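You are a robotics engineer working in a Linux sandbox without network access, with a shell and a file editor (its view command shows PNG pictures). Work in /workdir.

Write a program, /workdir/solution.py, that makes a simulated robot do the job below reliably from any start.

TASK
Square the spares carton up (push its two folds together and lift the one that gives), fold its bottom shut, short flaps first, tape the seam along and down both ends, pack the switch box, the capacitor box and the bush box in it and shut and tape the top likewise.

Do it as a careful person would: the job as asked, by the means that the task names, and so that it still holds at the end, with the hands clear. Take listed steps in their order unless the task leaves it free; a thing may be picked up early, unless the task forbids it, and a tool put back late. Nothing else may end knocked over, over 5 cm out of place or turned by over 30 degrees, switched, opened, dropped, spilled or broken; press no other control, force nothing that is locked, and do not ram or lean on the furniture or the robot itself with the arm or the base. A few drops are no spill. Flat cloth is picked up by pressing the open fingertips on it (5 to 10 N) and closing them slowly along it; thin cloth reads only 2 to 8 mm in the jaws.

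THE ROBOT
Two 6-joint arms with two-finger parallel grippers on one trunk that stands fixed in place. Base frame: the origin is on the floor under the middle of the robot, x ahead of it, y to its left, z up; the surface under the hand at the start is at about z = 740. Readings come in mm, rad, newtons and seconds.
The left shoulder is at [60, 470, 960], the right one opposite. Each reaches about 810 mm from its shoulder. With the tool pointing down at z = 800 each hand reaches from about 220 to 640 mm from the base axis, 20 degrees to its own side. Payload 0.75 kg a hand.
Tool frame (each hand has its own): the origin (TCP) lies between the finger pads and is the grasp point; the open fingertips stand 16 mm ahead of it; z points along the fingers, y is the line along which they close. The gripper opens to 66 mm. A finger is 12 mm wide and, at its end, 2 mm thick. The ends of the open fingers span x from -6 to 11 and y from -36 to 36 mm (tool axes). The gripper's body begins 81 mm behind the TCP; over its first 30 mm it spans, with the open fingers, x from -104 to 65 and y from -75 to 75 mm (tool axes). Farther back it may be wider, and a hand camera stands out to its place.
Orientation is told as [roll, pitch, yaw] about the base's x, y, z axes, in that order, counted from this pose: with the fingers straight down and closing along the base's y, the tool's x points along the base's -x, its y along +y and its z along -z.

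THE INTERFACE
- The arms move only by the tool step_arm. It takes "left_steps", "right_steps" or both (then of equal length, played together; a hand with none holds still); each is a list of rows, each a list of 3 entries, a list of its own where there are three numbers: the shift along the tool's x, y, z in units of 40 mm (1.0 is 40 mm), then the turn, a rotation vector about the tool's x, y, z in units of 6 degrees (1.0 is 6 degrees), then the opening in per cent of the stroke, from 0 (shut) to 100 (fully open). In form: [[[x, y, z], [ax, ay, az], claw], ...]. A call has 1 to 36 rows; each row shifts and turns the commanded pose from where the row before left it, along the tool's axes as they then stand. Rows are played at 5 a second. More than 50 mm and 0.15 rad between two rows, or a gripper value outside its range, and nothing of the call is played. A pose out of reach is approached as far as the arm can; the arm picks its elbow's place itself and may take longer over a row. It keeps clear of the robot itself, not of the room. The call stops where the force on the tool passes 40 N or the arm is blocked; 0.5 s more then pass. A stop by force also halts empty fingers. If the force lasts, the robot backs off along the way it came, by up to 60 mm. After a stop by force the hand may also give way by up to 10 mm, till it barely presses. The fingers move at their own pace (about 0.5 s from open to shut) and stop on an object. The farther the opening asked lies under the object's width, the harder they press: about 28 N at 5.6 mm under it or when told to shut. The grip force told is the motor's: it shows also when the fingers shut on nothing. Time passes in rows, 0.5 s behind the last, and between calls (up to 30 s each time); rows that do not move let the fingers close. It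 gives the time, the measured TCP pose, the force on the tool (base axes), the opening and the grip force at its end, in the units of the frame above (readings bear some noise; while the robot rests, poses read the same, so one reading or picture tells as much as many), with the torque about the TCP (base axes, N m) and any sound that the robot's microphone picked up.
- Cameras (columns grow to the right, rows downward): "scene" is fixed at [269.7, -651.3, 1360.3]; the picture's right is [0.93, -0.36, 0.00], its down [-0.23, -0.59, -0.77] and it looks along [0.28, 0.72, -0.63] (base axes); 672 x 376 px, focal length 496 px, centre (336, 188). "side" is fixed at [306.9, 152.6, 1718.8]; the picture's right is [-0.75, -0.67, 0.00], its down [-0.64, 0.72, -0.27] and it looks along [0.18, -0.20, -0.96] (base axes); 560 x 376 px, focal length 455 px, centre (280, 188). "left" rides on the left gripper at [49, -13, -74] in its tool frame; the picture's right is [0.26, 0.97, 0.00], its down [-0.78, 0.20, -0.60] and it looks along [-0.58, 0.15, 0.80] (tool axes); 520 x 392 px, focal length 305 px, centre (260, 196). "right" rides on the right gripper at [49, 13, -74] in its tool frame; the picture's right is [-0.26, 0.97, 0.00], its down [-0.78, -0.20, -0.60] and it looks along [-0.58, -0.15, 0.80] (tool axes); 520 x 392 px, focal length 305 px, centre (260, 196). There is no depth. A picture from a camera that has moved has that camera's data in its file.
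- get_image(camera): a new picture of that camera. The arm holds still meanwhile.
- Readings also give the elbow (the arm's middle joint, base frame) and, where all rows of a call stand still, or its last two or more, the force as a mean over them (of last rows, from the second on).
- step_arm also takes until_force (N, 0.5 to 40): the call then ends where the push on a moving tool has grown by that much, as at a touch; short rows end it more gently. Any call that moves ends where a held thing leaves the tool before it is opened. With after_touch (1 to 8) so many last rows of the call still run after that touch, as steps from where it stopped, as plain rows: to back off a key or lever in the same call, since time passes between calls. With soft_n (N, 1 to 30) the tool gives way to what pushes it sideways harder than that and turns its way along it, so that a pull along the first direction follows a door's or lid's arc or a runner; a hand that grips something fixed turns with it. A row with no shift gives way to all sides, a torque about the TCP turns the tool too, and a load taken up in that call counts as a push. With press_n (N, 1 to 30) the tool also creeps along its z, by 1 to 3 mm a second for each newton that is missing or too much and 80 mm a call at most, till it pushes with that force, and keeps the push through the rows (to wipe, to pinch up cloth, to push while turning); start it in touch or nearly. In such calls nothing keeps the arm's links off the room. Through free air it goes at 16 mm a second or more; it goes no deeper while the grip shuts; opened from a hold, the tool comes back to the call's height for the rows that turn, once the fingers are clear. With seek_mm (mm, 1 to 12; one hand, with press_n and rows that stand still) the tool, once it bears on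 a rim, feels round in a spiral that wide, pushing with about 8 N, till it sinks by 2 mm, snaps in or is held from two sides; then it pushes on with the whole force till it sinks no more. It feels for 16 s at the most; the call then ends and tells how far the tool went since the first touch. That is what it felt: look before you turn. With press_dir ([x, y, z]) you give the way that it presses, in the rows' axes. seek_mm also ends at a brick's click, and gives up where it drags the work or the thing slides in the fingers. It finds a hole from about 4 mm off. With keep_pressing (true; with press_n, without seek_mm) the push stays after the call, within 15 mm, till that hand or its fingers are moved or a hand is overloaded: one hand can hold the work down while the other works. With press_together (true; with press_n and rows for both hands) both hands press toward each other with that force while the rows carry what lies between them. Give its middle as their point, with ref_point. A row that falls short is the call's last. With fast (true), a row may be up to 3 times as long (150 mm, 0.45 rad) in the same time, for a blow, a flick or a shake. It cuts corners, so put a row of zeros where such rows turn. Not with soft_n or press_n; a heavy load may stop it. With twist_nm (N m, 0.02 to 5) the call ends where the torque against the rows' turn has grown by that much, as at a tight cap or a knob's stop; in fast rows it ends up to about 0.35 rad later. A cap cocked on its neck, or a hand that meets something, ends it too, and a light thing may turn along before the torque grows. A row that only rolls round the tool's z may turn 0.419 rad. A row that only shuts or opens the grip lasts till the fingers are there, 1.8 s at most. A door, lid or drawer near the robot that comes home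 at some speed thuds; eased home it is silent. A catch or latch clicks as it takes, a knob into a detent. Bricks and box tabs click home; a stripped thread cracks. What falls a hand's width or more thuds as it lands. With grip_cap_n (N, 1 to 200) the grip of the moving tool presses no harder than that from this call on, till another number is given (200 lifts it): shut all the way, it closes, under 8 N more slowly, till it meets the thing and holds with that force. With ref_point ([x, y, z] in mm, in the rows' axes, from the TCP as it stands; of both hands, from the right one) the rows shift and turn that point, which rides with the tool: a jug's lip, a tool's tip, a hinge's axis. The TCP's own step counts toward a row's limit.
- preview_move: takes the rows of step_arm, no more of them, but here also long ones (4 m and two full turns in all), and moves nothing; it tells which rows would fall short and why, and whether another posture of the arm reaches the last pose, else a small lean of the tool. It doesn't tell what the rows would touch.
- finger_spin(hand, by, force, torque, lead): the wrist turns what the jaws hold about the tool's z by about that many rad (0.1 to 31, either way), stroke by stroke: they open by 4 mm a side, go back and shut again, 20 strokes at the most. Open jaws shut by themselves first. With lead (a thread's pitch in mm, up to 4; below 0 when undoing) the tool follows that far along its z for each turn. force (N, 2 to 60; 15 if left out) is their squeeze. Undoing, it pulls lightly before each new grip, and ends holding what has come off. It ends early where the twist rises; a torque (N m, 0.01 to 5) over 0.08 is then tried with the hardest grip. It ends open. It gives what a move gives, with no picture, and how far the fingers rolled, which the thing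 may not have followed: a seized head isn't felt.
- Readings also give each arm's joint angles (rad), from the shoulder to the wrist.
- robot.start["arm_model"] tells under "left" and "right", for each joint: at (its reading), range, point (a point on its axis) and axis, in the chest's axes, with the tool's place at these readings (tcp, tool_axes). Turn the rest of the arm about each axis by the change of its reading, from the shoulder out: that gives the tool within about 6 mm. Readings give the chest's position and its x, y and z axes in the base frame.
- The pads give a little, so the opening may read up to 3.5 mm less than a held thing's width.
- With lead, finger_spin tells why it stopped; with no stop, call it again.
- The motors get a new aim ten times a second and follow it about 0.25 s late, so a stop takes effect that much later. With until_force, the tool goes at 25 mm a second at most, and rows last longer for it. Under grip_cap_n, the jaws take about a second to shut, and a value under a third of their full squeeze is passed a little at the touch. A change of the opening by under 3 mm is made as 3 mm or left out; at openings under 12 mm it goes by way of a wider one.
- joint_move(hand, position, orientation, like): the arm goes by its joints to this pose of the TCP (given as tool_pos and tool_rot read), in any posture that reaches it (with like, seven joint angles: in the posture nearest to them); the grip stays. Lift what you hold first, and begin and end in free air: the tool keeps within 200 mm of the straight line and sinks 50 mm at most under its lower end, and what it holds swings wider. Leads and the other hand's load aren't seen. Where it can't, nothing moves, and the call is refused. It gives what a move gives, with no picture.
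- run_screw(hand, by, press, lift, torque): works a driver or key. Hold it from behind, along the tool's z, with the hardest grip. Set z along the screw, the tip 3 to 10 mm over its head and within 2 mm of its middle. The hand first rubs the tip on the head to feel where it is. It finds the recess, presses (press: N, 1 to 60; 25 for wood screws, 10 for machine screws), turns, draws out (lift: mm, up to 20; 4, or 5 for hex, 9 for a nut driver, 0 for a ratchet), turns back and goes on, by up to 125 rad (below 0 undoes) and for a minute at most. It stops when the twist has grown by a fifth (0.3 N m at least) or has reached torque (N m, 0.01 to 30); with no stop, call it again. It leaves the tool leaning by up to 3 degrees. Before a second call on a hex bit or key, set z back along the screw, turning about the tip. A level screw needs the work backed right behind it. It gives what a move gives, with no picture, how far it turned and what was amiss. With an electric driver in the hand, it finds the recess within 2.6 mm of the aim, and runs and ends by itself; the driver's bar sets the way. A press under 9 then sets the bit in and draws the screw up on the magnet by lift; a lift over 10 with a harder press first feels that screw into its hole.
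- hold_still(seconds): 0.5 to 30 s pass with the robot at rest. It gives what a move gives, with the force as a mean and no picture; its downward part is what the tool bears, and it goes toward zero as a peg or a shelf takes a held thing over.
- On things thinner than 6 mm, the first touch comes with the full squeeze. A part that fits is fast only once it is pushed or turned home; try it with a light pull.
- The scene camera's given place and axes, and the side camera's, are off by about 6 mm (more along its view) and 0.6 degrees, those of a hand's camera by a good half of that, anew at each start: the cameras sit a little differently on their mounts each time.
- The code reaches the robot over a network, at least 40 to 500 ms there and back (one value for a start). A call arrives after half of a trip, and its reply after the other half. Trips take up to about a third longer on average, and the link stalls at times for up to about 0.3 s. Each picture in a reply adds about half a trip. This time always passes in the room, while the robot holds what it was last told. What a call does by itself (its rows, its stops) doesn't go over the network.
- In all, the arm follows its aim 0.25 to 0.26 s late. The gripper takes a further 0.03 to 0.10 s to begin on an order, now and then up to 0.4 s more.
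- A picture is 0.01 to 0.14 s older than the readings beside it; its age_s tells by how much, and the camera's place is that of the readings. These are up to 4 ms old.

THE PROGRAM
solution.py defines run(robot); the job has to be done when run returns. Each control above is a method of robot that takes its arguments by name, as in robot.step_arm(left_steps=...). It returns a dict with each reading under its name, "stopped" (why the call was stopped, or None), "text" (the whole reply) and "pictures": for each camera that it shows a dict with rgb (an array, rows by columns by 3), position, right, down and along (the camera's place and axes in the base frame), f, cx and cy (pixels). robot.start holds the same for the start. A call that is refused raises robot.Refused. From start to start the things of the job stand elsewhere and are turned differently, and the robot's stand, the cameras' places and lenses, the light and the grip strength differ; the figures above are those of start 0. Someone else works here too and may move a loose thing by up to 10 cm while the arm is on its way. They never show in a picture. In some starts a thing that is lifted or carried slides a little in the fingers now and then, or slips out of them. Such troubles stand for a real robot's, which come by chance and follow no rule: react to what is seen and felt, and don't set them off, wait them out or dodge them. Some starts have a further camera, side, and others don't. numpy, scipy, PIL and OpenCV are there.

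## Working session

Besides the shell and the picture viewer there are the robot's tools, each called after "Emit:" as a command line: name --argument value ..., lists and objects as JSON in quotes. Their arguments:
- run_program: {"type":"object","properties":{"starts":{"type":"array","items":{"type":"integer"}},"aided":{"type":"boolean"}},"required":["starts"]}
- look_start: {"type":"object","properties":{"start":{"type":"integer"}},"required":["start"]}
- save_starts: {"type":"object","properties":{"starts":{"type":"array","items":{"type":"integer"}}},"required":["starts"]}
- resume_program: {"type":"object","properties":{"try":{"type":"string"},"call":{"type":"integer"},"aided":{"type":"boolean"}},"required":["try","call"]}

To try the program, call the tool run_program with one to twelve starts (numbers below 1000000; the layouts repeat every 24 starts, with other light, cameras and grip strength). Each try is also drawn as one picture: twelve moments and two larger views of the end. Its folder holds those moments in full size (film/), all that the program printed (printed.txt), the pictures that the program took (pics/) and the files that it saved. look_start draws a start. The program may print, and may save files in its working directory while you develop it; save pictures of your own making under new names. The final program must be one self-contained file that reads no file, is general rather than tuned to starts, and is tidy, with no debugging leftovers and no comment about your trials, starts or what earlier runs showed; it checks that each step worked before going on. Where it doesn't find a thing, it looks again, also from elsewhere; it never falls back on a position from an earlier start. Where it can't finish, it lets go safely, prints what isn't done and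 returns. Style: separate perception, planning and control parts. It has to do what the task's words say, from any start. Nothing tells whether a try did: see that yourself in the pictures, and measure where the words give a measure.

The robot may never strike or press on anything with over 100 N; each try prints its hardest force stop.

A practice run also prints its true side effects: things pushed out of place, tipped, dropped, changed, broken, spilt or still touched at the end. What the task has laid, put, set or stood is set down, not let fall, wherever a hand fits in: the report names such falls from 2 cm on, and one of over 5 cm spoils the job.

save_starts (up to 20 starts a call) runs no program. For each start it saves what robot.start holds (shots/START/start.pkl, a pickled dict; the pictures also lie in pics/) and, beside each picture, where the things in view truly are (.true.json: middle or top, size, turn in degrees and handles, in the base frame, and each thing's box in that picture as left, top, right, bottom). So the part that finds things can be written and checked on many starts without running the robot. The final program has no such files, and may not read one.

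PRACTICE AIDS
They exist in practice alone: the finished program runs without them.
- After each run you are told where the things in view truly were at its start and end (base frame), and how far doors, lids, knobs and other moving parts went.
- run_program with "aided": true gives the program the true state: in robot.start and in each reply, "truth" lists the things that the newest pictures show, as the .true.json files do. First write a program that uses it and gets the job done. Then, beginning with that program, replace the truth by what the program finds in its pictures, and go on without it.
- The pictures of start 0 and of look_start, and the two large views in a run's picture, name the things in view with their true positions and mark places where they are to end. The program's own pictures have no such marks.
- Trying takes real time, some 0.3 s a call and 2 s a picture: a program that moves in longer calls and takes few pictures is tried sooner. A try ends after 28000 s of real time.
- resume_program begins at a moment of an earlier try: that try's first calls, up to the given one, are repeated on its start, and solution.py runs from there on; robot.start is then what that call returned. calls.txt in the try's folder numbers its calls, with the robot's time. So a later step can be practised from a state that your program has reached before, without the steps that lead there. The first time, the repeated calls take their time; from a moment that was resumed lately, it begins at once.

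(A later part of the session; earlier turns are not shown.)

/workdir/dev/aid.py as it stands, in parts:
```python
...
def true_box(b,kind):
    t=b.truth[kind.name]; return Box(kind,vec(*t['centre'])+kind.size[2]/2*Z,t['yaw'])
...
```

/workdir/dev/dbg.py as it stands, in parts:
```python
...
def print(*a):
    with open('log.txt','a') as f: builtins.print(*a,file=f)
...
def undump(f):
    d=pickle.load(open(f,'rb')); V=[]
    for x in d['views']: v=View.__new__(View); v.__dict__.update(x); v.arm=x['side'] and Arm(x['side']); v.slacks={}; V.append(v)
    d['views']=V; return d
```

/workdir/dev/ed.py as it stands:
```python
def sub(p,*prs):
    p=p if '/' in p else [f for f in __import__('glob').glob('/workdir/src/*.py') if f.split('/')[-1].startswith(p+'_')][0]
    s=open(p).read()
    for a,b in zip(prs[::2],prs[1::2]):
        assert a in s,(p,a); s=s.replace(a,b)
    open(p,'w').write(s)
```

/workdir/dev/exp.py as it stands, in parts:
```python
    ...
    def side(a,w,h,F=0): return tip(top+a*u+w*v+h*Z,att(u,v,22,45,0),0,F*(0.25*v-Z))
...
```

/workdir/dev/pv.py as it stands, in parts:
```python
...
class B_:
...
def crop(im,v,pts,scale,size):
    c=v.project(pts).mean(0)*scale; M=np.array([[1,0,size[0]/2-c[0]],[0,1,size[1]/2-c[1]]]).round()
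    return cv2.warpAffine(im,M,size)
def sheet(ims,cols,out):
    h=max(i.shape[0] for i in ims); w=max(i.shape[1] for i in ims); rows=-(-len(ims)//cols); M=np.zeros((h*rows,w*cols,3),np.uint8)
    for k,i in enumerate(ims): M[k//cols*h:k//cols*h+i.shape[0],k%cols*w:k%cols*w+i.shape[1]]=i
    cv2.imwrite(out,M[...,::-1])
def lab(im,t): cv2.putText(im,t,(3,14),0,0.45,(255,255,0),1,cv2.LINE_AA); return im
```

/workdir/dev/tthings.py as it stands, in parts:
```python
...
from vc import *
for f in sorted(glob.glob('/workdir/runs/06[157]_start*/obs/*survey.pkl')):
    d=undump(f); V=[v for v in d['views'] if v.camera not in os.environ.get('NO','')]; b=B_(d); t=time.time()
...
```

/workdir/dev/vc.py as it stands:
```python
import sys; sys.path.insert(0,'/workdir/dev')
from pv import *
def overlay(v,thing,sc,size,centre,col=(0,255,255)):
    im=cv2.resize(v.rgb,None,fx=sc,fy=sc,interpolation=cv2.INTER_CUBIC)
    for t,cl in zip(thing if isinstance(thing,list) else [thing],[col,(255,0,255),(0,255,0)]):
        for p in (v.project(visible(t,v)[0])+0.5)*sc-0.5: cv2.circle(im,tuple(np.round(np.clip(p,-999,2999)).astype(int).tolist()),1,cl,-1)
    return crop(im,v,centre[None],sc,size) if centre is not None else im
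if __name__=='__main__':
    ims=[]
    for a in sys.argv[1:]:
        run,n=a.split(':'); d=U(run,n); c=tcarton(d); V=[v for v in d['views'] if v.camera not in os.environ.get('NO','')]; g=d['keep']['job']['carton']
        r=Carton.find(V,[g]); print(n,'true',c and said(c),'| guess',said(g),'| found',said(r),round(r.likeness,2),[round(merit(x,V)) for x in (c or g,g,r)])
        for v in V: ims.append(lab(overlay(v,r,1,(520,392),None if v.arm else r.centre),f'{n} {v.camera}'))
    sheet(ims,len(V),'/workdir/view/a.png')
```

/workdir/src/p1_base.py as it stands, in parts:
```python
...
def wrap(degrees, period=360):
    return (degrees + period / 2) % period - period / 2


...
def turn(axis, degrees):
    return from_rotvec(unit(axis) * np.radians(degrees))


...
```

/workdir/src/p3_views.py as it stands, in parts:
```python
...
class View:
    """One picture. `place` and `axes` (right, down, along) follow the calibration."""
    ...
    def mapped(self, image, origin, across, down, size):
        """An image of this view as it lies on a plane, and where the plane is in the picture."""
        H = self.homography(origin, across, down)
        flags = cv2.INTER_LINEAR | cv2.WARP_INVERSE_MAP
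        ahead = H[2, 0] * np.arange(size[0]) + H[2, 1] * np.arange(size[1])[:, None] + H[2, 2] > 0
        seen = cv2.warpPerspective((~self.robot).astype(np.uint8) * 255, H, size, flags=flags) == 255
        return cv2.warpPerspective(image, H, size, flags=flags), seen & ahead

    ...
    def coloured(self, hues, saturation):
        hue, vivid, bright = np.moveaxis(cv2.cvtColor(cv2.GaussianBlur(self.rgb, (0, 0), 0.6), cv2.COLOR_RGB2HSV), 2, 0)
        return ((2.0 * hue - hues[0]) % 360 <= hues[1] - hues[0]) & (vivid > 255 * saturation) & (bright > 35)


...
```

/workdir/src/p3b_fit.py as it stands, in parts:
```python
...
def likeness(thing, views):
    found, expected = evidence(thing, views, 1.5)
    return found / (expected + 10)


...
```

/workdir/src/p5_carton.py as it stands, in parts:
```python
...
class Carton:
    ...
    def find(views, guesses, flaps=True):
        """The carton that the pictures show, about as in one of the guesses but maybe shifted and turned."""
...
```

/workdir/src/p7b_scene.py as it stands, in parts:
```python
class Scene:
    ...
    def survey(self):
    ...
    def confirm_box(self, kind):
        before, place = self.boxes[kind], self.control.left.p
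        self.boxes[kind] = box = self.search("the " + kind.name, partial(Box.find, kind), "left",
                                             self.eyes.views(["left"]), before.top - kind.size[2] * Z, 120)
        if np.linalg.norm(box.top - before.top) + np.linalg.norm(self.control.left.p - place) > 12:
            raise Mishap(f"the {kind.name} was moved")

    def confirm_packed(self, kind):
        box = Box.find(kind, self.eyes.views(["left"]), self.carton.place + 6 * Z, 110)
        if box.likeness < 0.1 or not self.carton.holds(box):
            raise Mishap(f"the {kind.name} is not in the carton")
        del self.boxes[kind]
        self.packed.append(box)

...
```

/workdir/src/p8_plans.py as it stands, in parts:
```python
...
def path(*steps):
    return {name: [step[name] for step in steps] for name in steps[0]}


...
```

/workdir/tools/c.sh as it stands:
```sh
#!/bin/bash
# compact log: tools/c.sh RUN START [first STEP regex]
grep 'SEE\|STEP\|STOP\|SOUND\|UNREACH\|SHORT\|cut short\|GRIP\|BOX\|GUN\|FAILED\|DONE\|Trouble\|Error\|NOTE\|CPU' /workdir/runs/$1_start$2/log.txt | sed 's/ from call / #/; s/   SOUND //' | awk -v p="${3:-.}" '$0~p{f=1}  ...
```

View /workdir/runs/074_start9/film.png

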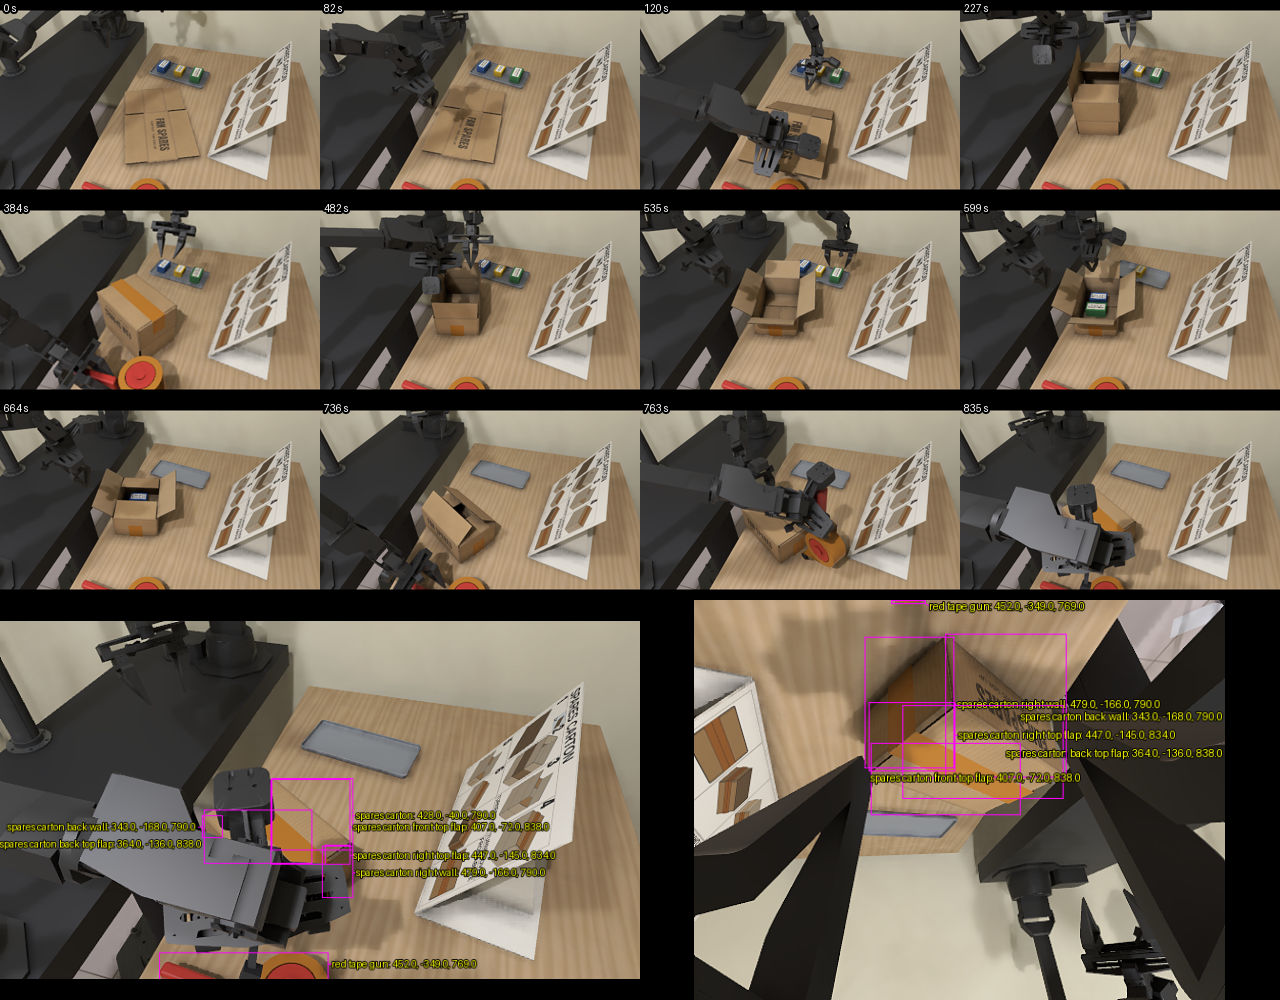

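View /workdir/view/a.png

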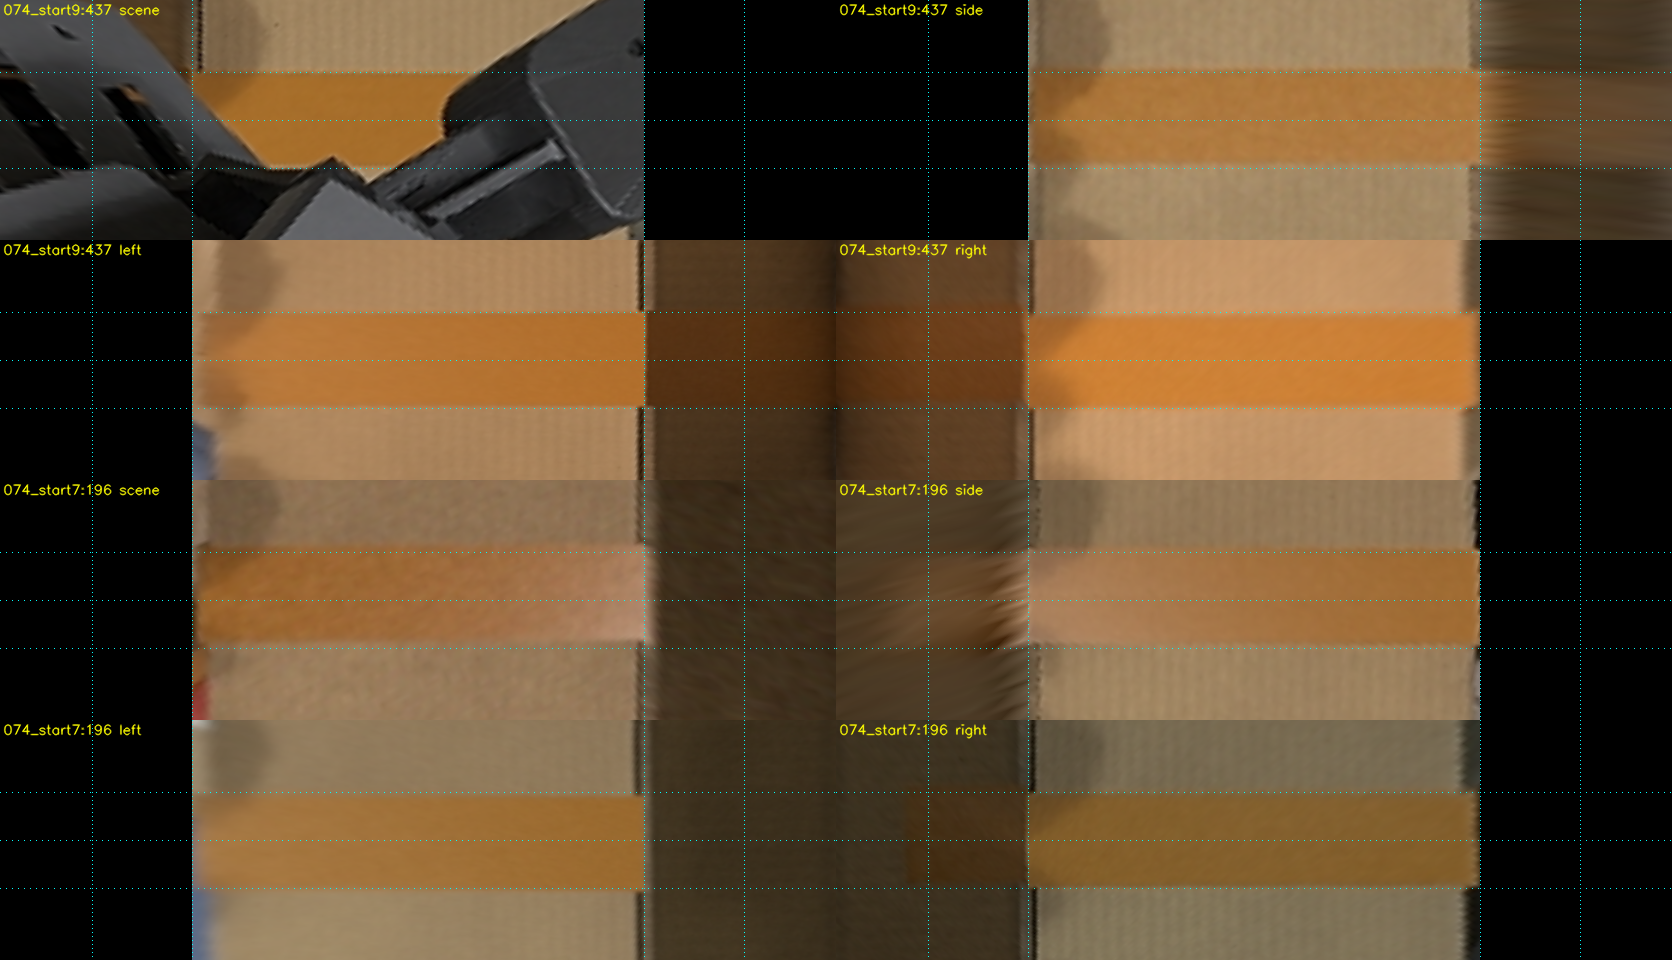

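```bash
cd /workdir; for s in 6 19 1; do echo "== $s"; tools/c.sh 074 $s | grep -v '^ *[0-9]* *heard: \(rip\|snap\)' | grep -v '^SEE.*err \[-\?[0-2] -\?[0-2] -\?[0-1] -\?[0-1]\] \[-\?[0-3] -\?[0-3] -\?[0-3] -\?[0-3]\]' | tr '\n' '|' | sed 's/STEP //g; s/the //g' ; echo; done
```

```text
== 6
GUN [585 -333] 7.2 0.26 err [-3 -11]|BOX switch box [564 276 780] 101 0.35 err [-1 -1 0] 0|BOX capacitor box [396 250 777] 95 0.32 err [0 -2 -1] 1|BOX bush box [480 262 773] 98 0.46 err [-1 -2 -1] -1|draw flat carton near #31 t39|SEE flat [382 -31] -0.3 0.89|open carton #46 t84|square carton #64 t118|stand carton up #81 t157|fold short flaps #98 t193|fold long flaps #113 t233|turn carton for taping #133 t281|tape seam #147 t306|GUN [588 -340] 11.0 0.25 err [1 2]|  cut short: tape gun was moved|tape seam #158 t330|GUN [588 -341] 10.8 0.22 err [1 1]|GRIP [-4 -8 5] [-1 1 -2] 0.23|turn carton to face robot #208 t446|lay carton over #222 t467|stand carton up #238 t496|spread long flaps #255 t526|spread short flaps #269 t556|pack switch box #283 t586|BOX switch box [565 277 780] 102 0.49 err [0 0 0] 0|BOX switch box [348 -18 781] 9 0.19 err [1 -1 1] 1|pack capacitor box #302 t621|BOX capacitor box [397 253 777] 95 0.45 err [0 0 -1] 0|BOX capacitor box [338 42 780] 10 0.26 err [1 -2 -1] 0|pack bush box #321 t655|BOX bush box [481 265 772] 98 0.48 err [-1 1 -2] -1|BOX bush box [357 -73 776] 9 0.42 err [0 -1 -1] -1|fold short flaps #340 t689|fold long flaps #355 t724|turn carton for taping #374 t769|tape seam #388 t793|GUN [584 -340] 11.2 0.28 err [0 1]|GRIP [-2 -8 4] [0 1 -2] 0.24|DONE t904|CPU 160 MB 312|
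== 19
GUN [551 -453] -12.8 0.32 err [2 2]|BOX switch box [532 296 780] 97 0.46 err [-1 2 0] 0|BOX capacitor box [363 285 778] 89 0.31 err [0 0 0] 0|BOX bush box [447 290 773] 91 0.48 err [-1 1 -1] -2|draw flat carton near #31 t41|SEE flat [400 -27] -0.9 0.88|open carton #46 t86|square carton #64 t118|   UNREACH 74 right [455 -21 867] [-11 -12 -24] 4.3 room 0.05 [0.8 1.1 0.4 0.  1.7 0.8]|stand carton up #81 t159|fold short flaps #98 t194|fold long flaps #113 t236|turn carton for taping #133 t286|tape seam #147 t311|GUN [552 -454] -12.7 0.33 err [3 2]|GRIP [2 0 -5] [0 2 0] 0.34|turn carton to face robot #196 t425|lay carton over #210 t449|   SHORT right hand out of reach, approached as far as arm can: row 9 (row 9: arm can't take that pose from this posture; short by 9.0 mm and |stand carton up #227 t483|spread long flaps #244 t518|spread short flaps #258 t547|pack switch box #272 t578|BOX switch box [532 293 779] 96 0.48 err [-1 -1 -1] -1|BOX switch box [366 -33 782] 12 0.19 err [-1 1 2] 0|pack capacitor box #291 t612|BOX capacitor box [345 297 778] 169 0.29 err [-18 12 0] 79|  cut short: capacitor box was moved|pack capacitor box #303 t638|BOX capacitor box [361 285 777] 90 0.31 err [-2 0 -1] 0|  cut short: capacitor box was moved|pack capacitor box #315 t658|BOX capacitor box [369 288 777] 90 0.35 err [6 3 -1] 0|   UNREACH 323 left [342 28 810] [0 0 0] 0.1 room 0.07 [ 1.   0.9  1.  -0.1  1.4  1.2]|   UNREACH 326 left [346 8 950] [0 1 0] 0.8 room 0.08 [ 1.   0.9  0.4 -0.1  1.9  1.2]|BOX capacitor box [349 24 780] 15 0.29 err [-1 -1 -1] 1|pack bush box #334 t692|BOX bush box [448 288 772] 93 0.48 err [-1 -1 -2] 0|BOX bush box [371 -90 776] 14 0.28 err [0 0 -1] 1|fold short flaps #353 t725|fold long flaps #368 t762|fold long flaps #388 t812|SEE [322 -53] yaw 29.6 up sh 90.0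 [87 87 9 53] closed  L0.24 err [0 -3 0 0] [0 0 -1 2]|fold long flaps #406 t853|   UNREACH 413 left [371 -14 911] [0 0 0] 5.8 room 0.03 [ 1.   0.4  1.6 -0.1  0.4  3.1]|   UNREACH 414 left [362 -19 908] [0 0 0] 8.8 room 0.03 [ 1.   0.4  1.6 -0.2  0.4  3.1]|   UNREACH 415 left [355 -23 904] [0 0 0] 11.1 room 0.03 [ 1.1  0.5  1.6 -0.2  0.4  3.1]|   UNREACH 416 left [349 -26 899] [0 0 0] 13.4 room 0.03 [ 1.1  0.5  1.6 -0.2  0.4  3.1]|   UNREACH 417 left [330 -16 850] [0 0 0] 23.1 room 0.03 [ 1.1  0.5  1.7 -0.4  0.2  3.1]|   UNREACH 419 left [331 -16 941] [0 0 0] 0.1 room 0.07 [ 1.1  0.3  1.7 -0.2  0.4  2.9]|fold long flaps #424 t894|   SHORT left hand out of reach, approached as far as arm can: row 26 (row 26: arm can't take that pose from this posture; short by 13.0 mm an|turn carton for taping #443 t939|tape seam #457 t964|GUN [549 -449] -12.6 0.29 err [1 -1]|GRIP [5 1 -11] [0 3 0] 0.28|DONE t1079|CPU 178 MB 307|
== 1
GUN [589 -330] 13.9 0.29 err [2 1]|BOX switch box [520 299 780] 113 0.44 err [0 0 0] 1|BOX capacitor box [357 248 778] 104 0.43 err [0 1 0] 0|BOX bush box [438 274 773] 107 0.48 err [0 1 -1] -1|draw flat carton near #31 t52|SEE flat [380 -44] 0.9 0.88|open carton #46 t102|square carton #64 t143|stand carton up #81 t190|fold short flaps #98 t231|fold long flaps #113 t272|turn carton for taping #133 t327|tape seam #147 t356|GUN [590 -331] 13.5 0.28 err [1 0]|GRIP [3 1 4] [1 0 0] 0.37|turn carton to face robot #198 t494|lay carton over #212 t524|stand carton up #228 t559|spread long flaps #245 t596|spread short flaps #259 t629|pack switch box #273 t662|BOX switch box [520 301 779] 111 0.48 err [0 2 -1] -1|BOX switch box [349 -21 782] 11 0.32 err [3 1 2] 0|pack capacitor box #292 t705|BOX capacitor box [386 261 778] 102 0.47 err [1 2 0] -1|  cut short: capacitor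 box was moved|pack capacitor box #304 t732|BOX capacitor box [386 262 777] 103 0.49 err [1 2 -1] -1|BOX capacitor box [338 39 780] 13 0.33 err [1 0 -1] 1|pack bush box #323 t772|BOX bush box [445 272 773] 107 0.49 err [0 1 -1] 0|BOX bush box [356 -77 776] 9 0.47 err [0 -1 -1] -1|fold short flaps #342 t812|fold long flaps #357 t853|turn carton for taping #376 t903|tape seam #390 t932|GUN [586 -329] 14.4 0.3 err [1 0]|GRIP [2 1 5] [1 0 0] 0.38|DONE t1065|CPU 161 MB 314|
```

```bash
cd /workdir; sed -n '/STEP fold the short flaps from call 353/,/STEP turn the carton for taping from call 443/p' runs/074_start19/log.txt | grep -v UNREACH | cut -c1-175 | sed 's/B\[[^]]*\] //'
```

```text
STEP fold the short flaps from call 353 t725
fold the short flaps
#354 735s |l [358 175 935] e[4 -2 -5] F[4 -2 0] |r [420 -219 939] e[-1 1 0] F[-4 -3 0] || [365 -24 790] y9 w[0 0 100] a90 T[-49 -51 -56 -53]
#359 738s |l [356 175 870] e[3 -7 -4] F[1 0 2] |r [423 -224 876] e[1 0 1] F[1 1 1] || [365 -24 790] y9 w[0 0 100] a90 T[-49 -51 -56 -53]
#360 744s |l [375 47 811] e[1 -9 -1] F[0 -5 9] |r [403 -101 809] e[2 -3 -3] F[-2 4 8] || [367 -29 790] y10 w[0 0 100] a90 T[-49 -51 132 135]
#362 755s |l [374 43 878] e[-1 -7 0] F[1 -6 -1] |r [401 -93 879] e[1 -1 0] F[0 0 -2] || [367 -29 790] y10 w[0 0 100] a90 T[-49 -51 79 81]
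#363 757s |l [375 47 947] e[-1 -3 -1] F[0 0 -3] |r [401 -94 949] e[1 -1 1] F[0 0 -2] || [367 -29 790] y10 w[0 0 100] a90 T[-49 -51 79 81]
#364 762s |l [420 149 1012] e[0 -2 -2] F[-4 2 -2] |r [205 -243 1000] e[0 0 3] F[1 1 1] || [367 -29 790] y10 w[0 0 100] a90 T[-49 -51 79 81]
SEE [367 -30] yaw 10.2 up sh 90.0 [81 83 -51 -52] closed  L0.30 err [0 -1 1 0] [2 2 -2 -1]
STEP fold the long flaps from call 368 t762
fold the long flaps
#369 774s |l [523 4 953] e[2 -4 7] F[-7 5 -2] |r [211 -68 946] e[1 -2 -1] F[-1 -3 1] || [367 -29 790] y10 w[0 0 100] a90 T[-49 -51 79 81]
#374 777s |l [528 0 895] e[0 -9 8] F[1 -1 1] |r [205 -68 890] e[1 -1 2] F[-1 0 2] || [367 -29 790] y10 w[0 0 100] a90 T[-49 -51 79 81]
#375 781s |l [430 -11 912] e[4 -2 1] F[9 -1 0] |r [305 -51 914] e[-2 -1 1] F[-10 -7 2] || [364 -28 790] y13 w[0 0 100] a90 T[14 16 79 81]
#376 782s |l [430 -6 911] e[14 5 3] F[13 -1 0] |r [309 -47 914] e[-7 1 4] F[-12 -9 8] || [366 -23 790] y14 w[0 0 100] a90 T[16 18 80 81]
#378 787s |l [424 -8 910] e[15 5 6] F[12 0 3] |r [316 -45 910] e[-8 1 5] F[-15 -10 12] || [366 -23 790] y14 w[0 0 100] a90 T[22 23 82 83]
#380 792s |l [375 -30 897] e[-27 -17 -2] F[1 0 0] |r [339 -50 899] e[8 -6 -2] F[-5 -2 4] || [365 -31 790] y14 w[0 0 100] a90 T[5 46 86 87]
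#381 795s |l [388 -6 861] e[1 -8 10] F[-2 1 16] |r [349 -61 850] e[3 -1 -2] F[2 3 5] || [365 -31 790] y14 w[0 0 100] a90 T[-4 90 90 90]
#383 806s |l [384 -1 940] e[-2 -3 -1] F[-1 -1 -2] |r [347 -60 941] e[1 1 -1] F[0 1 -2] || [365 -30 790] y15 w[0 0 100] a90 T[-4 52 87 87]
#384 812s |l [422 144 1012] e[1 -2 -3] F[-3 2 -1] |r [207 -249 998] e[1 -1 2] F[1 2 1] || [365 -30 790] y14 w[0 0 100] a90 T[-4 52 87 87]
SEE [364 -32] yaw 14.5 up sh 90.0 [87 87 -7 54] closed  L0.22 err [-1 -2 0 0] [0 0 -2 2]
STEP fold the long flaps from call 388 t812
fold the long flaps
#389 824s |l [469 4 973] e[-1 -2 3] F[-3 4 -1] |r [256 -69 972] e[1 -1 1] F[-1 -3 -1] || [365 -30 790] y15 w[0 0 100] a90 T[-4 52 87 87]
#394 826s |l [468 1 943] e[-1 -5 6] F[0 1 2] |r [258 -67 941] e[0 1 2] F[0 0 2] || [365 -30 790] y15 w[0 0 100] a90 T[-4 52 87 87]
#395 829s |l [406 -20 911] e[-15 -14 0] F[6 -3 -1] |r [317 -61 915] e[12 -5 3] F[-3 -3 0] || [343 -43 790] y17 w[0 0 100] a90 T[16 52 87 87]
#396 830s |l [391 -25 908] e[-20 -15 0] F[5 -4 1] |r [329 -60 909] e[14 -7 0] F[-4 -3 0] || [341 -43 790] y17 w[0 0 100] a90 T[26 51 87 87]
#397 832s |l [383 -26 903] e[-21 -15 -1] F[5 -4 0] |r [337 -60 903] e[15 -9 -3] F[-2 -2 1] || [340 -43 790] y18 w[0 0 100] a90 T[33 51 87 87]
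#398 833s |l [379 -27 900] e[-18 -14 1] F[4 -1 2] |r [340 -59 896] e[11 -9 -5] F[-3 -2 0] || [340 -43 790] y18 w[0 0 100] a90 T[36 51 87 87]
#399 836s |l [392 4 851] e[11 2 0] F[2 2 10] |r [346 -61 867] e[1 3 15] F[-6 -8 26] || [331 -47 790] y27 w[0 0 100] a90 T[47 52 87 87]
#401 846s |l [383 1 942] e[2 0 2] F[1 0 -3] |r [346 -64 942] e[1 0 0] F[-1 0 -2] || [322 -51 790] y29 w[0 0 100] a90 T[10 51 87 87]
#402 853s |l [419 143 1013] e[1 -1 -2] F[-4 3 -2] |r [204 -249 999] e[1 1 2] F[2 1 1] || [322 -51 790] y29 w[0 0 100] a90 T[10 51 87 87]
SEE [322 -53] yaw 29.6 up sh 90.0 [87 87 9 53] closed  L0.24 err [0 -3 0 0] [0 0 -1 2]
STEP fold the long flaps from call 406 t853
fold the long flaps
#407 865s |l [408 6 973] e[-1 -2 2] F[1 0 1] |r [234 -113 975] e[0 1 2] F[-1 -3 -1] || [322 -51 790] y29 w[0 0 100] a90 T[10 51 87 87]
#412 867s |l [403 2 945] e[-1 -3 4] F[1 0 1] |r [239 -107 943] e[1 3 1] F[-1 1 1] || [322 -51 790] y29 w[0 0 100] a90 T[10 51 87 87]
#413 870s |l [355 -26 910] e[-16 -12 -1] F[2 -3 0] |r [280 -93 915] e[9 -1 2] F[-3 -3 -1] || [311 -57 790] y32 w[0 0 100] a90 T[25 51 87 87]
#414 871s |l [343 -32 907] e[-19 -13 0] F[2 0 2] |r [290 -90 910] e[10 -3 1] F[-2 -2 0] || [305 -60 790] y33 w[0 0 100] a90 T[29 51 87 87]
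#415 872s |l [333 -36 904] e[-23 -14 0] F[1 1 3] |r [297 -87 904] e[10 -4 -1] F[-2 -2 0] || [297 -64 790] y35 w[0 0 100] a90 T[33 51 87 87]
#416 874s |l [332 -37 898] e[-17 -10 -1] F[2 0 3] |r [302 -83 899] e[9 -4 -2] F[-3 -4 0] || [297 -64 790] y35 w[0 0 100] a90 T[36 51 87 87]
#417 876s |l [344 -18 860] e[14 -2 10] F[2 2 12] |r [317 -86 869] e[5 3 17] F[-3 -7 31] || [297 -64 790] y35 w[0 0 100] a90 T[51 52 87 87]
#419 887s |l [335 -15 942] e[4 1 1] F[0 0 -3] |r [314 -89 942] e[2 1 0] F[0 0 -2] || [293 -66 790] y34 w[0 0 100] a90 T[14 51 87 87]
#420 894s |l [435 92 1015] e[1 -1 0] F[-6 4 -2] |r [161 -138 1017] e[2 -1 3] F[2 3 1] || [293 -66 790] y34 w[0 0 100] a90 T[14 51 87 87]
SEE [292 -68] yaw 34.7 up sh 90.0 [87 87 13 53] closed  L0.27 err [-1 -2 0 0] [0 0 -1 2]
STEP fold the long flaps from call 424 t894
fold the long flaps
   SHORT left hand out of reach, approached as far as the arm can: row 26 (row 26: the arm can't take that pose from this posture; short by 13.0 mm and 0.122 rad)
#425 905s |l [394 26 985] e[21 26 13] F[1 1 -2] |r [199 -135 984] e[-10 1 11] F[0 0 1] || [293 -66 790] y34 w[0 0 100] a90 T[14 51 87 87]
#426 910s |l [373 0 978] e[1 0 6] F[-1 3 1] |r [207 -136 969] e[-1 0 -4] F[0 0 1] || [293 -66 790] y34 w[0 0 100] a90 T[14 51 87 87]
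#431 913s |l [370 -3 942] e[2 0 1] F[1 -1 1] |r [213 -134 942] e[0 -1 -1] F[-1 1 1] || [293 -66 790] y34 w[0 0 100] a90 T[14 51 87 87]
#432 915s |l [325 -30 908] e[-12 -6 -3] F[1 5 0] |r [249 -113 912] e[5 -2 0] F[-2 -3 -1] || [293 -66 790] y34 w[0 0 100] a90 T[30 51 87 87]
#433 917s |l [314 -37 905] e[-15 -7 -3] F[1 5 1] |r [260 -108 909] e[7 -3 0] F[-2 -1 -1] || [292 -67 790] y34 w[0 0 100] a90 T[39 51 87 87]
#434 918s |l [308 -40 900] e[-14 -6 -4] F[2 4 2] |r [266 -105 904] e[7 -4 -1] F[-3 -2 0] || [292 -67 790] y34 w[0 0 100] a90 T[46 51 87 87]
#435 919s |l [305 -44 896] e[-12 -5 -3] F[2 3 3] |r [271 -102 897] e[6 -5 -4] F[-2 -3 0] || [292 -68 790] y33 w[0 0 100] a90 T[50 51 87 87]
#436 922s |l [292 -33 850] e[-4 -3 -1] F[-3 3 14] |r [285 -106 850] e[0 -1 -2] F[1 2 8] || [292 -68 790] y34 w[0 0 100] a90 T[90 90 90 90]
#438 933s |l [297 -31 938] e[1 0 -3] F[0 -1 -2] |r [285 -106 944] e[0 -1 2] F[0 0 -2] || [292 -68 790] y34 w[0 0 100] a90 T[52 52 87 87]
#439 939s |l [132 150 995] e[1 0 -1] F[0 -3 1] |r [128 -154 1015] e[0 -1 0] F[1 3 1] || [292 -68 790] y34 w[0 0 100] a90 T[52 52 87 87]
SEE [292 -69] yaw 33.2 up sh 90.0 [87 87 54 53] closed  L0.34 err [0 -1 0 0] [0 0 2 1]
STEP turn the carton for taping from call 443 t939
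```

```bash
cd /workdir; ls runs/074_start19/obs | grep box; ls runs/074_start11/obs | grep box; cat > /tmp/g.py <<'E'
import sys; sys.path.insert(0,'/workdir/dev')
from vc import *
ims=[]; k=BOXES[1]
for f in sys.argv[1:]:
    d=undump(glob.glob('/workdir/runs/'+f+'*')[0]); V=d['views']; b=B_(d); t=true_box(b,k)
    x=Box.find(k,V,t.top-34*Z,120)
    for v in V:
        sc=1 if v.arm else 3
        im=overlay(v,[x,t],sc,(260,220),t.top); ims.append(lab(im,f'{likeness(x,[v]):.2f} {likeness(t,[v]):.2f}'))
        w=View.__new__(View); w.__dict__.update(v.__dict__); m=v.coloured(k.hues,k.saturation); w.rgb=v.rgb.copy(); w.rgb[m]=(0,255,0); w.rgb[v.robot]//=2
        ims.append(crop(cv2.resize(w.rgb,None,fx=sc,fy=sc),v,t.top[None],sc,(260,220)))
sheet(ims,6,'/workdir/view/a.png')
E
cd /tmp; python3 g.py 074_start19/obs/29[6-9]_confirm_box 074_start19/obs/32[0-2]_confirm_box 074_start11/obs/29[5-9]_confirm_box 074_start9/obs/29[5-9]_confirm_box
```

```text
277_confirm_box.pkl
296_confirm_box.pkl
308_confirm_box.pkl
320_confirm_box.pkl
339_confirm_box.pkl
276_confirm_box.pkl
295_confirm_box.pkl
307_confirm_box.pkl
326_confirm_box.pkl
345_confirm_box.pkl
364_confirm_box.pkl
```

View /workdir/view/a.png

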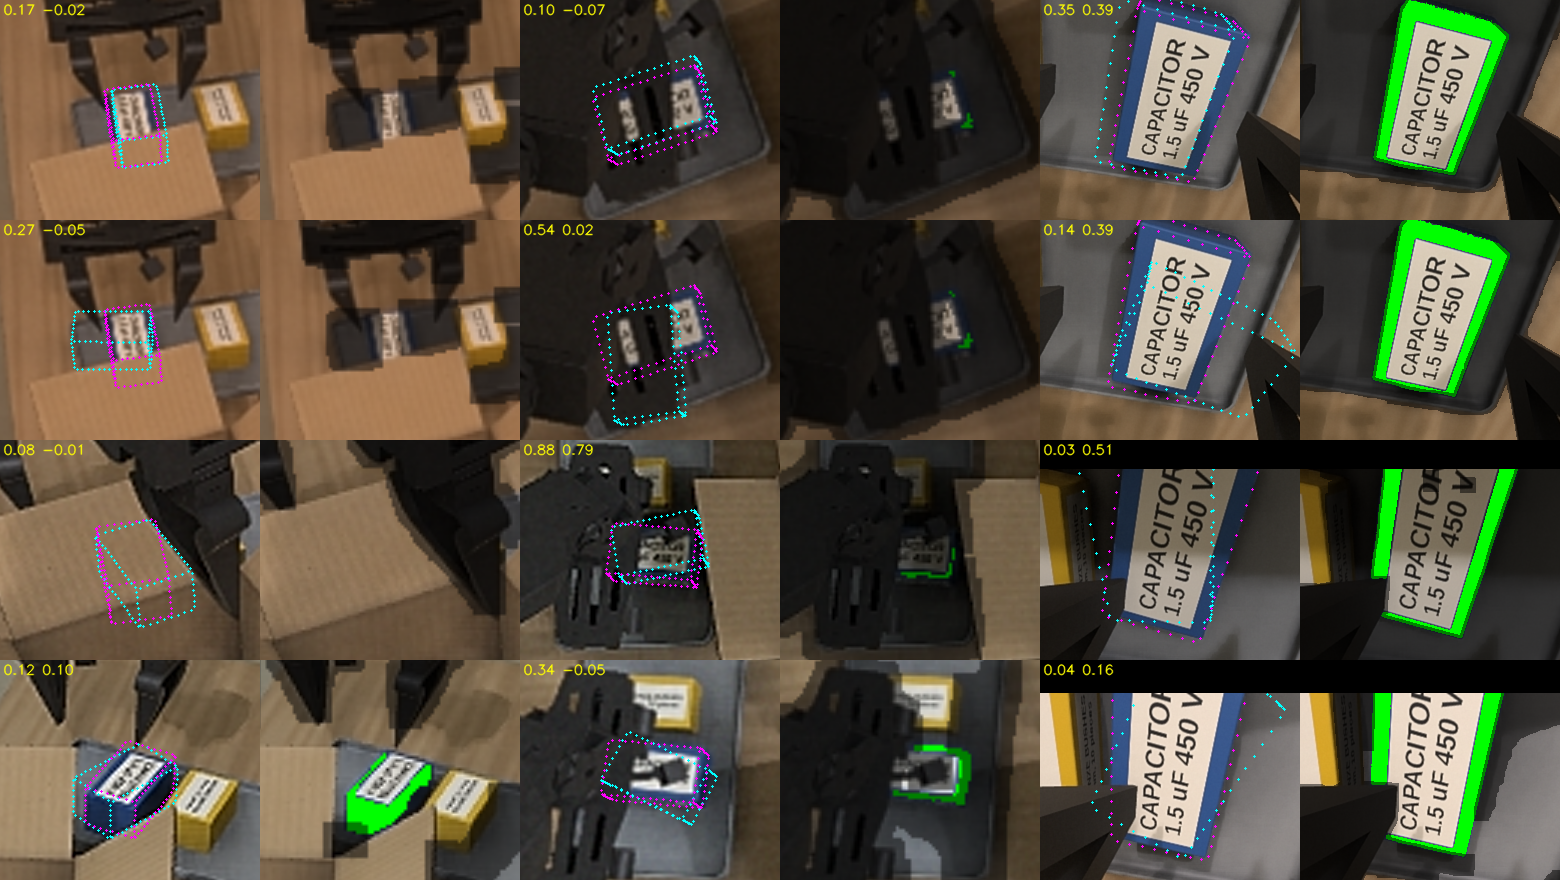

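```bash
cd /workdir; cat > /tmp/g.py <<'E'
import sys; sys.path.insert(0,'/workdir/dev')
from vc import *
import builtins
for run in ('074_start6','074_start1'):
  fs=sorted(glob.glob(f'/workdir/runs/{run}/obs/*confirm_box.pkl'))
  for f,k in zip([fs[0],fs[-2],fs[-1]],BOXES):
    d=undump(f); v=d['views'][-1]; b=B_(d); t=true_box(b,k); A=turn(Z,t.yaw)
    im,_=v.mapped(v.rgb,t.top-A@vec(60,40,0),A[:,0]/4,A[:,1]/4,(480,320))
    hsv=cv2.cvtColor(im,cv2.COLOR_RGB2HSV); w=(hsv[...,1]<80)&(hsv[...,2]>140)
    w=cv2.morphologyEx(np.uint8(w),cv2.MORPH_CLOSE,np.ones((9,9))); n,l,st,c=cv2.connectedComponentsWithStats(w); i=l[160,240] or np.bincount(l[130:190,180:300].ravel())[1:].argmax()+1
    builtins.print(k.name,k.size,st[i][:4]/4-(60,40,0,0))
E
cd /tmp; python3 g.py
```

```text
switch box (80, 46, 36) [-34.8 -16.8  71.   32.2]
capacitor box (70, 42, 34) [-30.8 -14.   61.8  29.2]
bush box (60, 40, 30) [-26.2 -14.   52.8  27.2]
switch box (80, 46, 36) [-34.8 -14.5  68.8  31. ]
capacitor box (70, 42, 34) [-31.8 -13.   61.2  29. ]
bush box (60, 40, 30) [-26.2 -12.8  52.   27. ]
```

```bash
cd /workdir; cat > /tmp/e.py <<'E'
import sys; sys.path.insert(0,'/workdir/dev')
from ed import sub
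sub('p6','''        corner, segments, faces = self.top - (sides[0] + sides[1]) / 2, [], []
''','''        corner, faces, (long, short) = self.top - (sides[0] + sides[1]) / 2, [], sides[:2] * self.LABEL_SHARES
        segments = [(self.top + (sense * b - a) / 2, a) for a, b in ((long, short), (short, long)) for sense in (1, -1)]
''','''    """A small box that stands upright: the middle of its top, and the bearing of its long side."""
''','''    """A small box that stands upright: the middle of its labelled top, and the bearing of its long side."""

    LABEL_SHARES = [[0.87], [0.68]]
''')
E
python3 /tmp/e.py; cat > /tmp/g.py <<'E'
import sys; sys.path.insert(0,'/workdir/dev')
from vc import *
import builtins
for run in sorted(glob.glob('/workdir/runs/074_start*')):
  s=run[-7:]
  for f in sorted(glob.glob(run+'/obs/*confirm_box.pkl')+glob.glob(run+'/obs/*confirm_packed.pkl')+glob.glob(run+'/obs/*survey.pkl')):
    d=undump(f); V=d['views']; b=B_(d)
    ks=BOXES if 'survey' in f else [k for k in BOXES if k.name==next(iter(d['keep']['job']['boxes'])).name]
    for k in ks:
        t=true_box(b,k)
        if 'survey' in f: x=Box.find(k,V[len(V)//2:],vec(450,250,744),300)
        elif 'packed' in f: x=Box.find(k,V,d['keep']['job']['carton'].place+6*Z,110)
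        else: x=Box.find(k,V[-1:],d['keep']['job']['boxes'][next(iter(d['keep']['job']['boxes']))].top-k.size[2]*Z,120)
        s+=f" | {f[-6]}{k.name[0]} {I(x.top-t.top)} {wrap(x.yaw-t.yaw,180):.0f} L{x.likeness*100:.0f}"
  builtins.print(s)
E
cd /tmp; python3 g.py
```

```text
_start1 | es [-2 1 -1] 0 L44 | ec [0 1 0] -0 L43 | eb [-1 1 -1] -1 L48 | os [0 2 -1] -1 L48 | es [1 0 2] -0 L41 | oc [1 1 0] -0 L46 | oc [-1 10 -1] 0 L41 | ec [1 0 -1] 0 L35 | ob [0 1 -1] -0 L50 | eb [0 -1 -1] -0 L47
start11 | es [-2 0 -1] 0 L42 | ec [-1 0 -2] -0 L46 | eb [-1 -1 -1] 1 L46 | os [-1 0 -1] -0 L48 | es [0 0 2] 0 L19 | oc [1 24 -1] 2 L31 | oc [-1 0 -1] 1 L48 | oc [-1 0 -1] 0 L46 | oc [-1 0 -2] -0 L45 | oc [1 18 -2] -1 L30
start19 | es [-2 2 -1] 0 L46 | ec [0 -1 -1] -0 L31 | eb [-1 1 -1] -1 L48 | os [-1 -1 -1] -0 L48 | es [-1 0 1] -0 L21 | oc [-1 2 0] -0 L44 | oc [-2 0 -1] 0 L50 | oc [-1 -1 -2] -0 L49 | ec [-1 -1 -1] 1 L29 | ob [-1 -2 -1] 0 L49 | eb [-1 0 -1] 1 L25
_start6 | es [-1 -3 -2] -0 L42 | ec [0 -2 -1] 1 L37 | eb [-1 -2 -2] -1 L46 | os [-1 3 0] 0 L36 | es [0 -1 1] 1 L25 | oc [0 0 -1] 0 L49 | ec [1 -2 -1] -0 L29 | ob [-1 1 -1] -0 L49 | eb [0 -1 -1] -0 L36
_start7 | es [0 -2 -1] -1 L48 | ec [0 2 0] -0 L48 | eb [0 -2 -1] 2 L44
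_start9 | es [0 -2 -1] -0 L43 | ec [0 -2 -1] 1 L37 | eb [0 -2 -1] -0 L48 | os [1 -2 -1] -0 L48 | es [0 -1 1] -0 L27 | oc [1 -1 -1] -0 L37 | oc [1 -1 -1] -1 L50 | ec [0 -1 -1] -1 L26 | ob [1 -2 -1] 0 L49 | eb [-2 -1 -1] -0 L24
```

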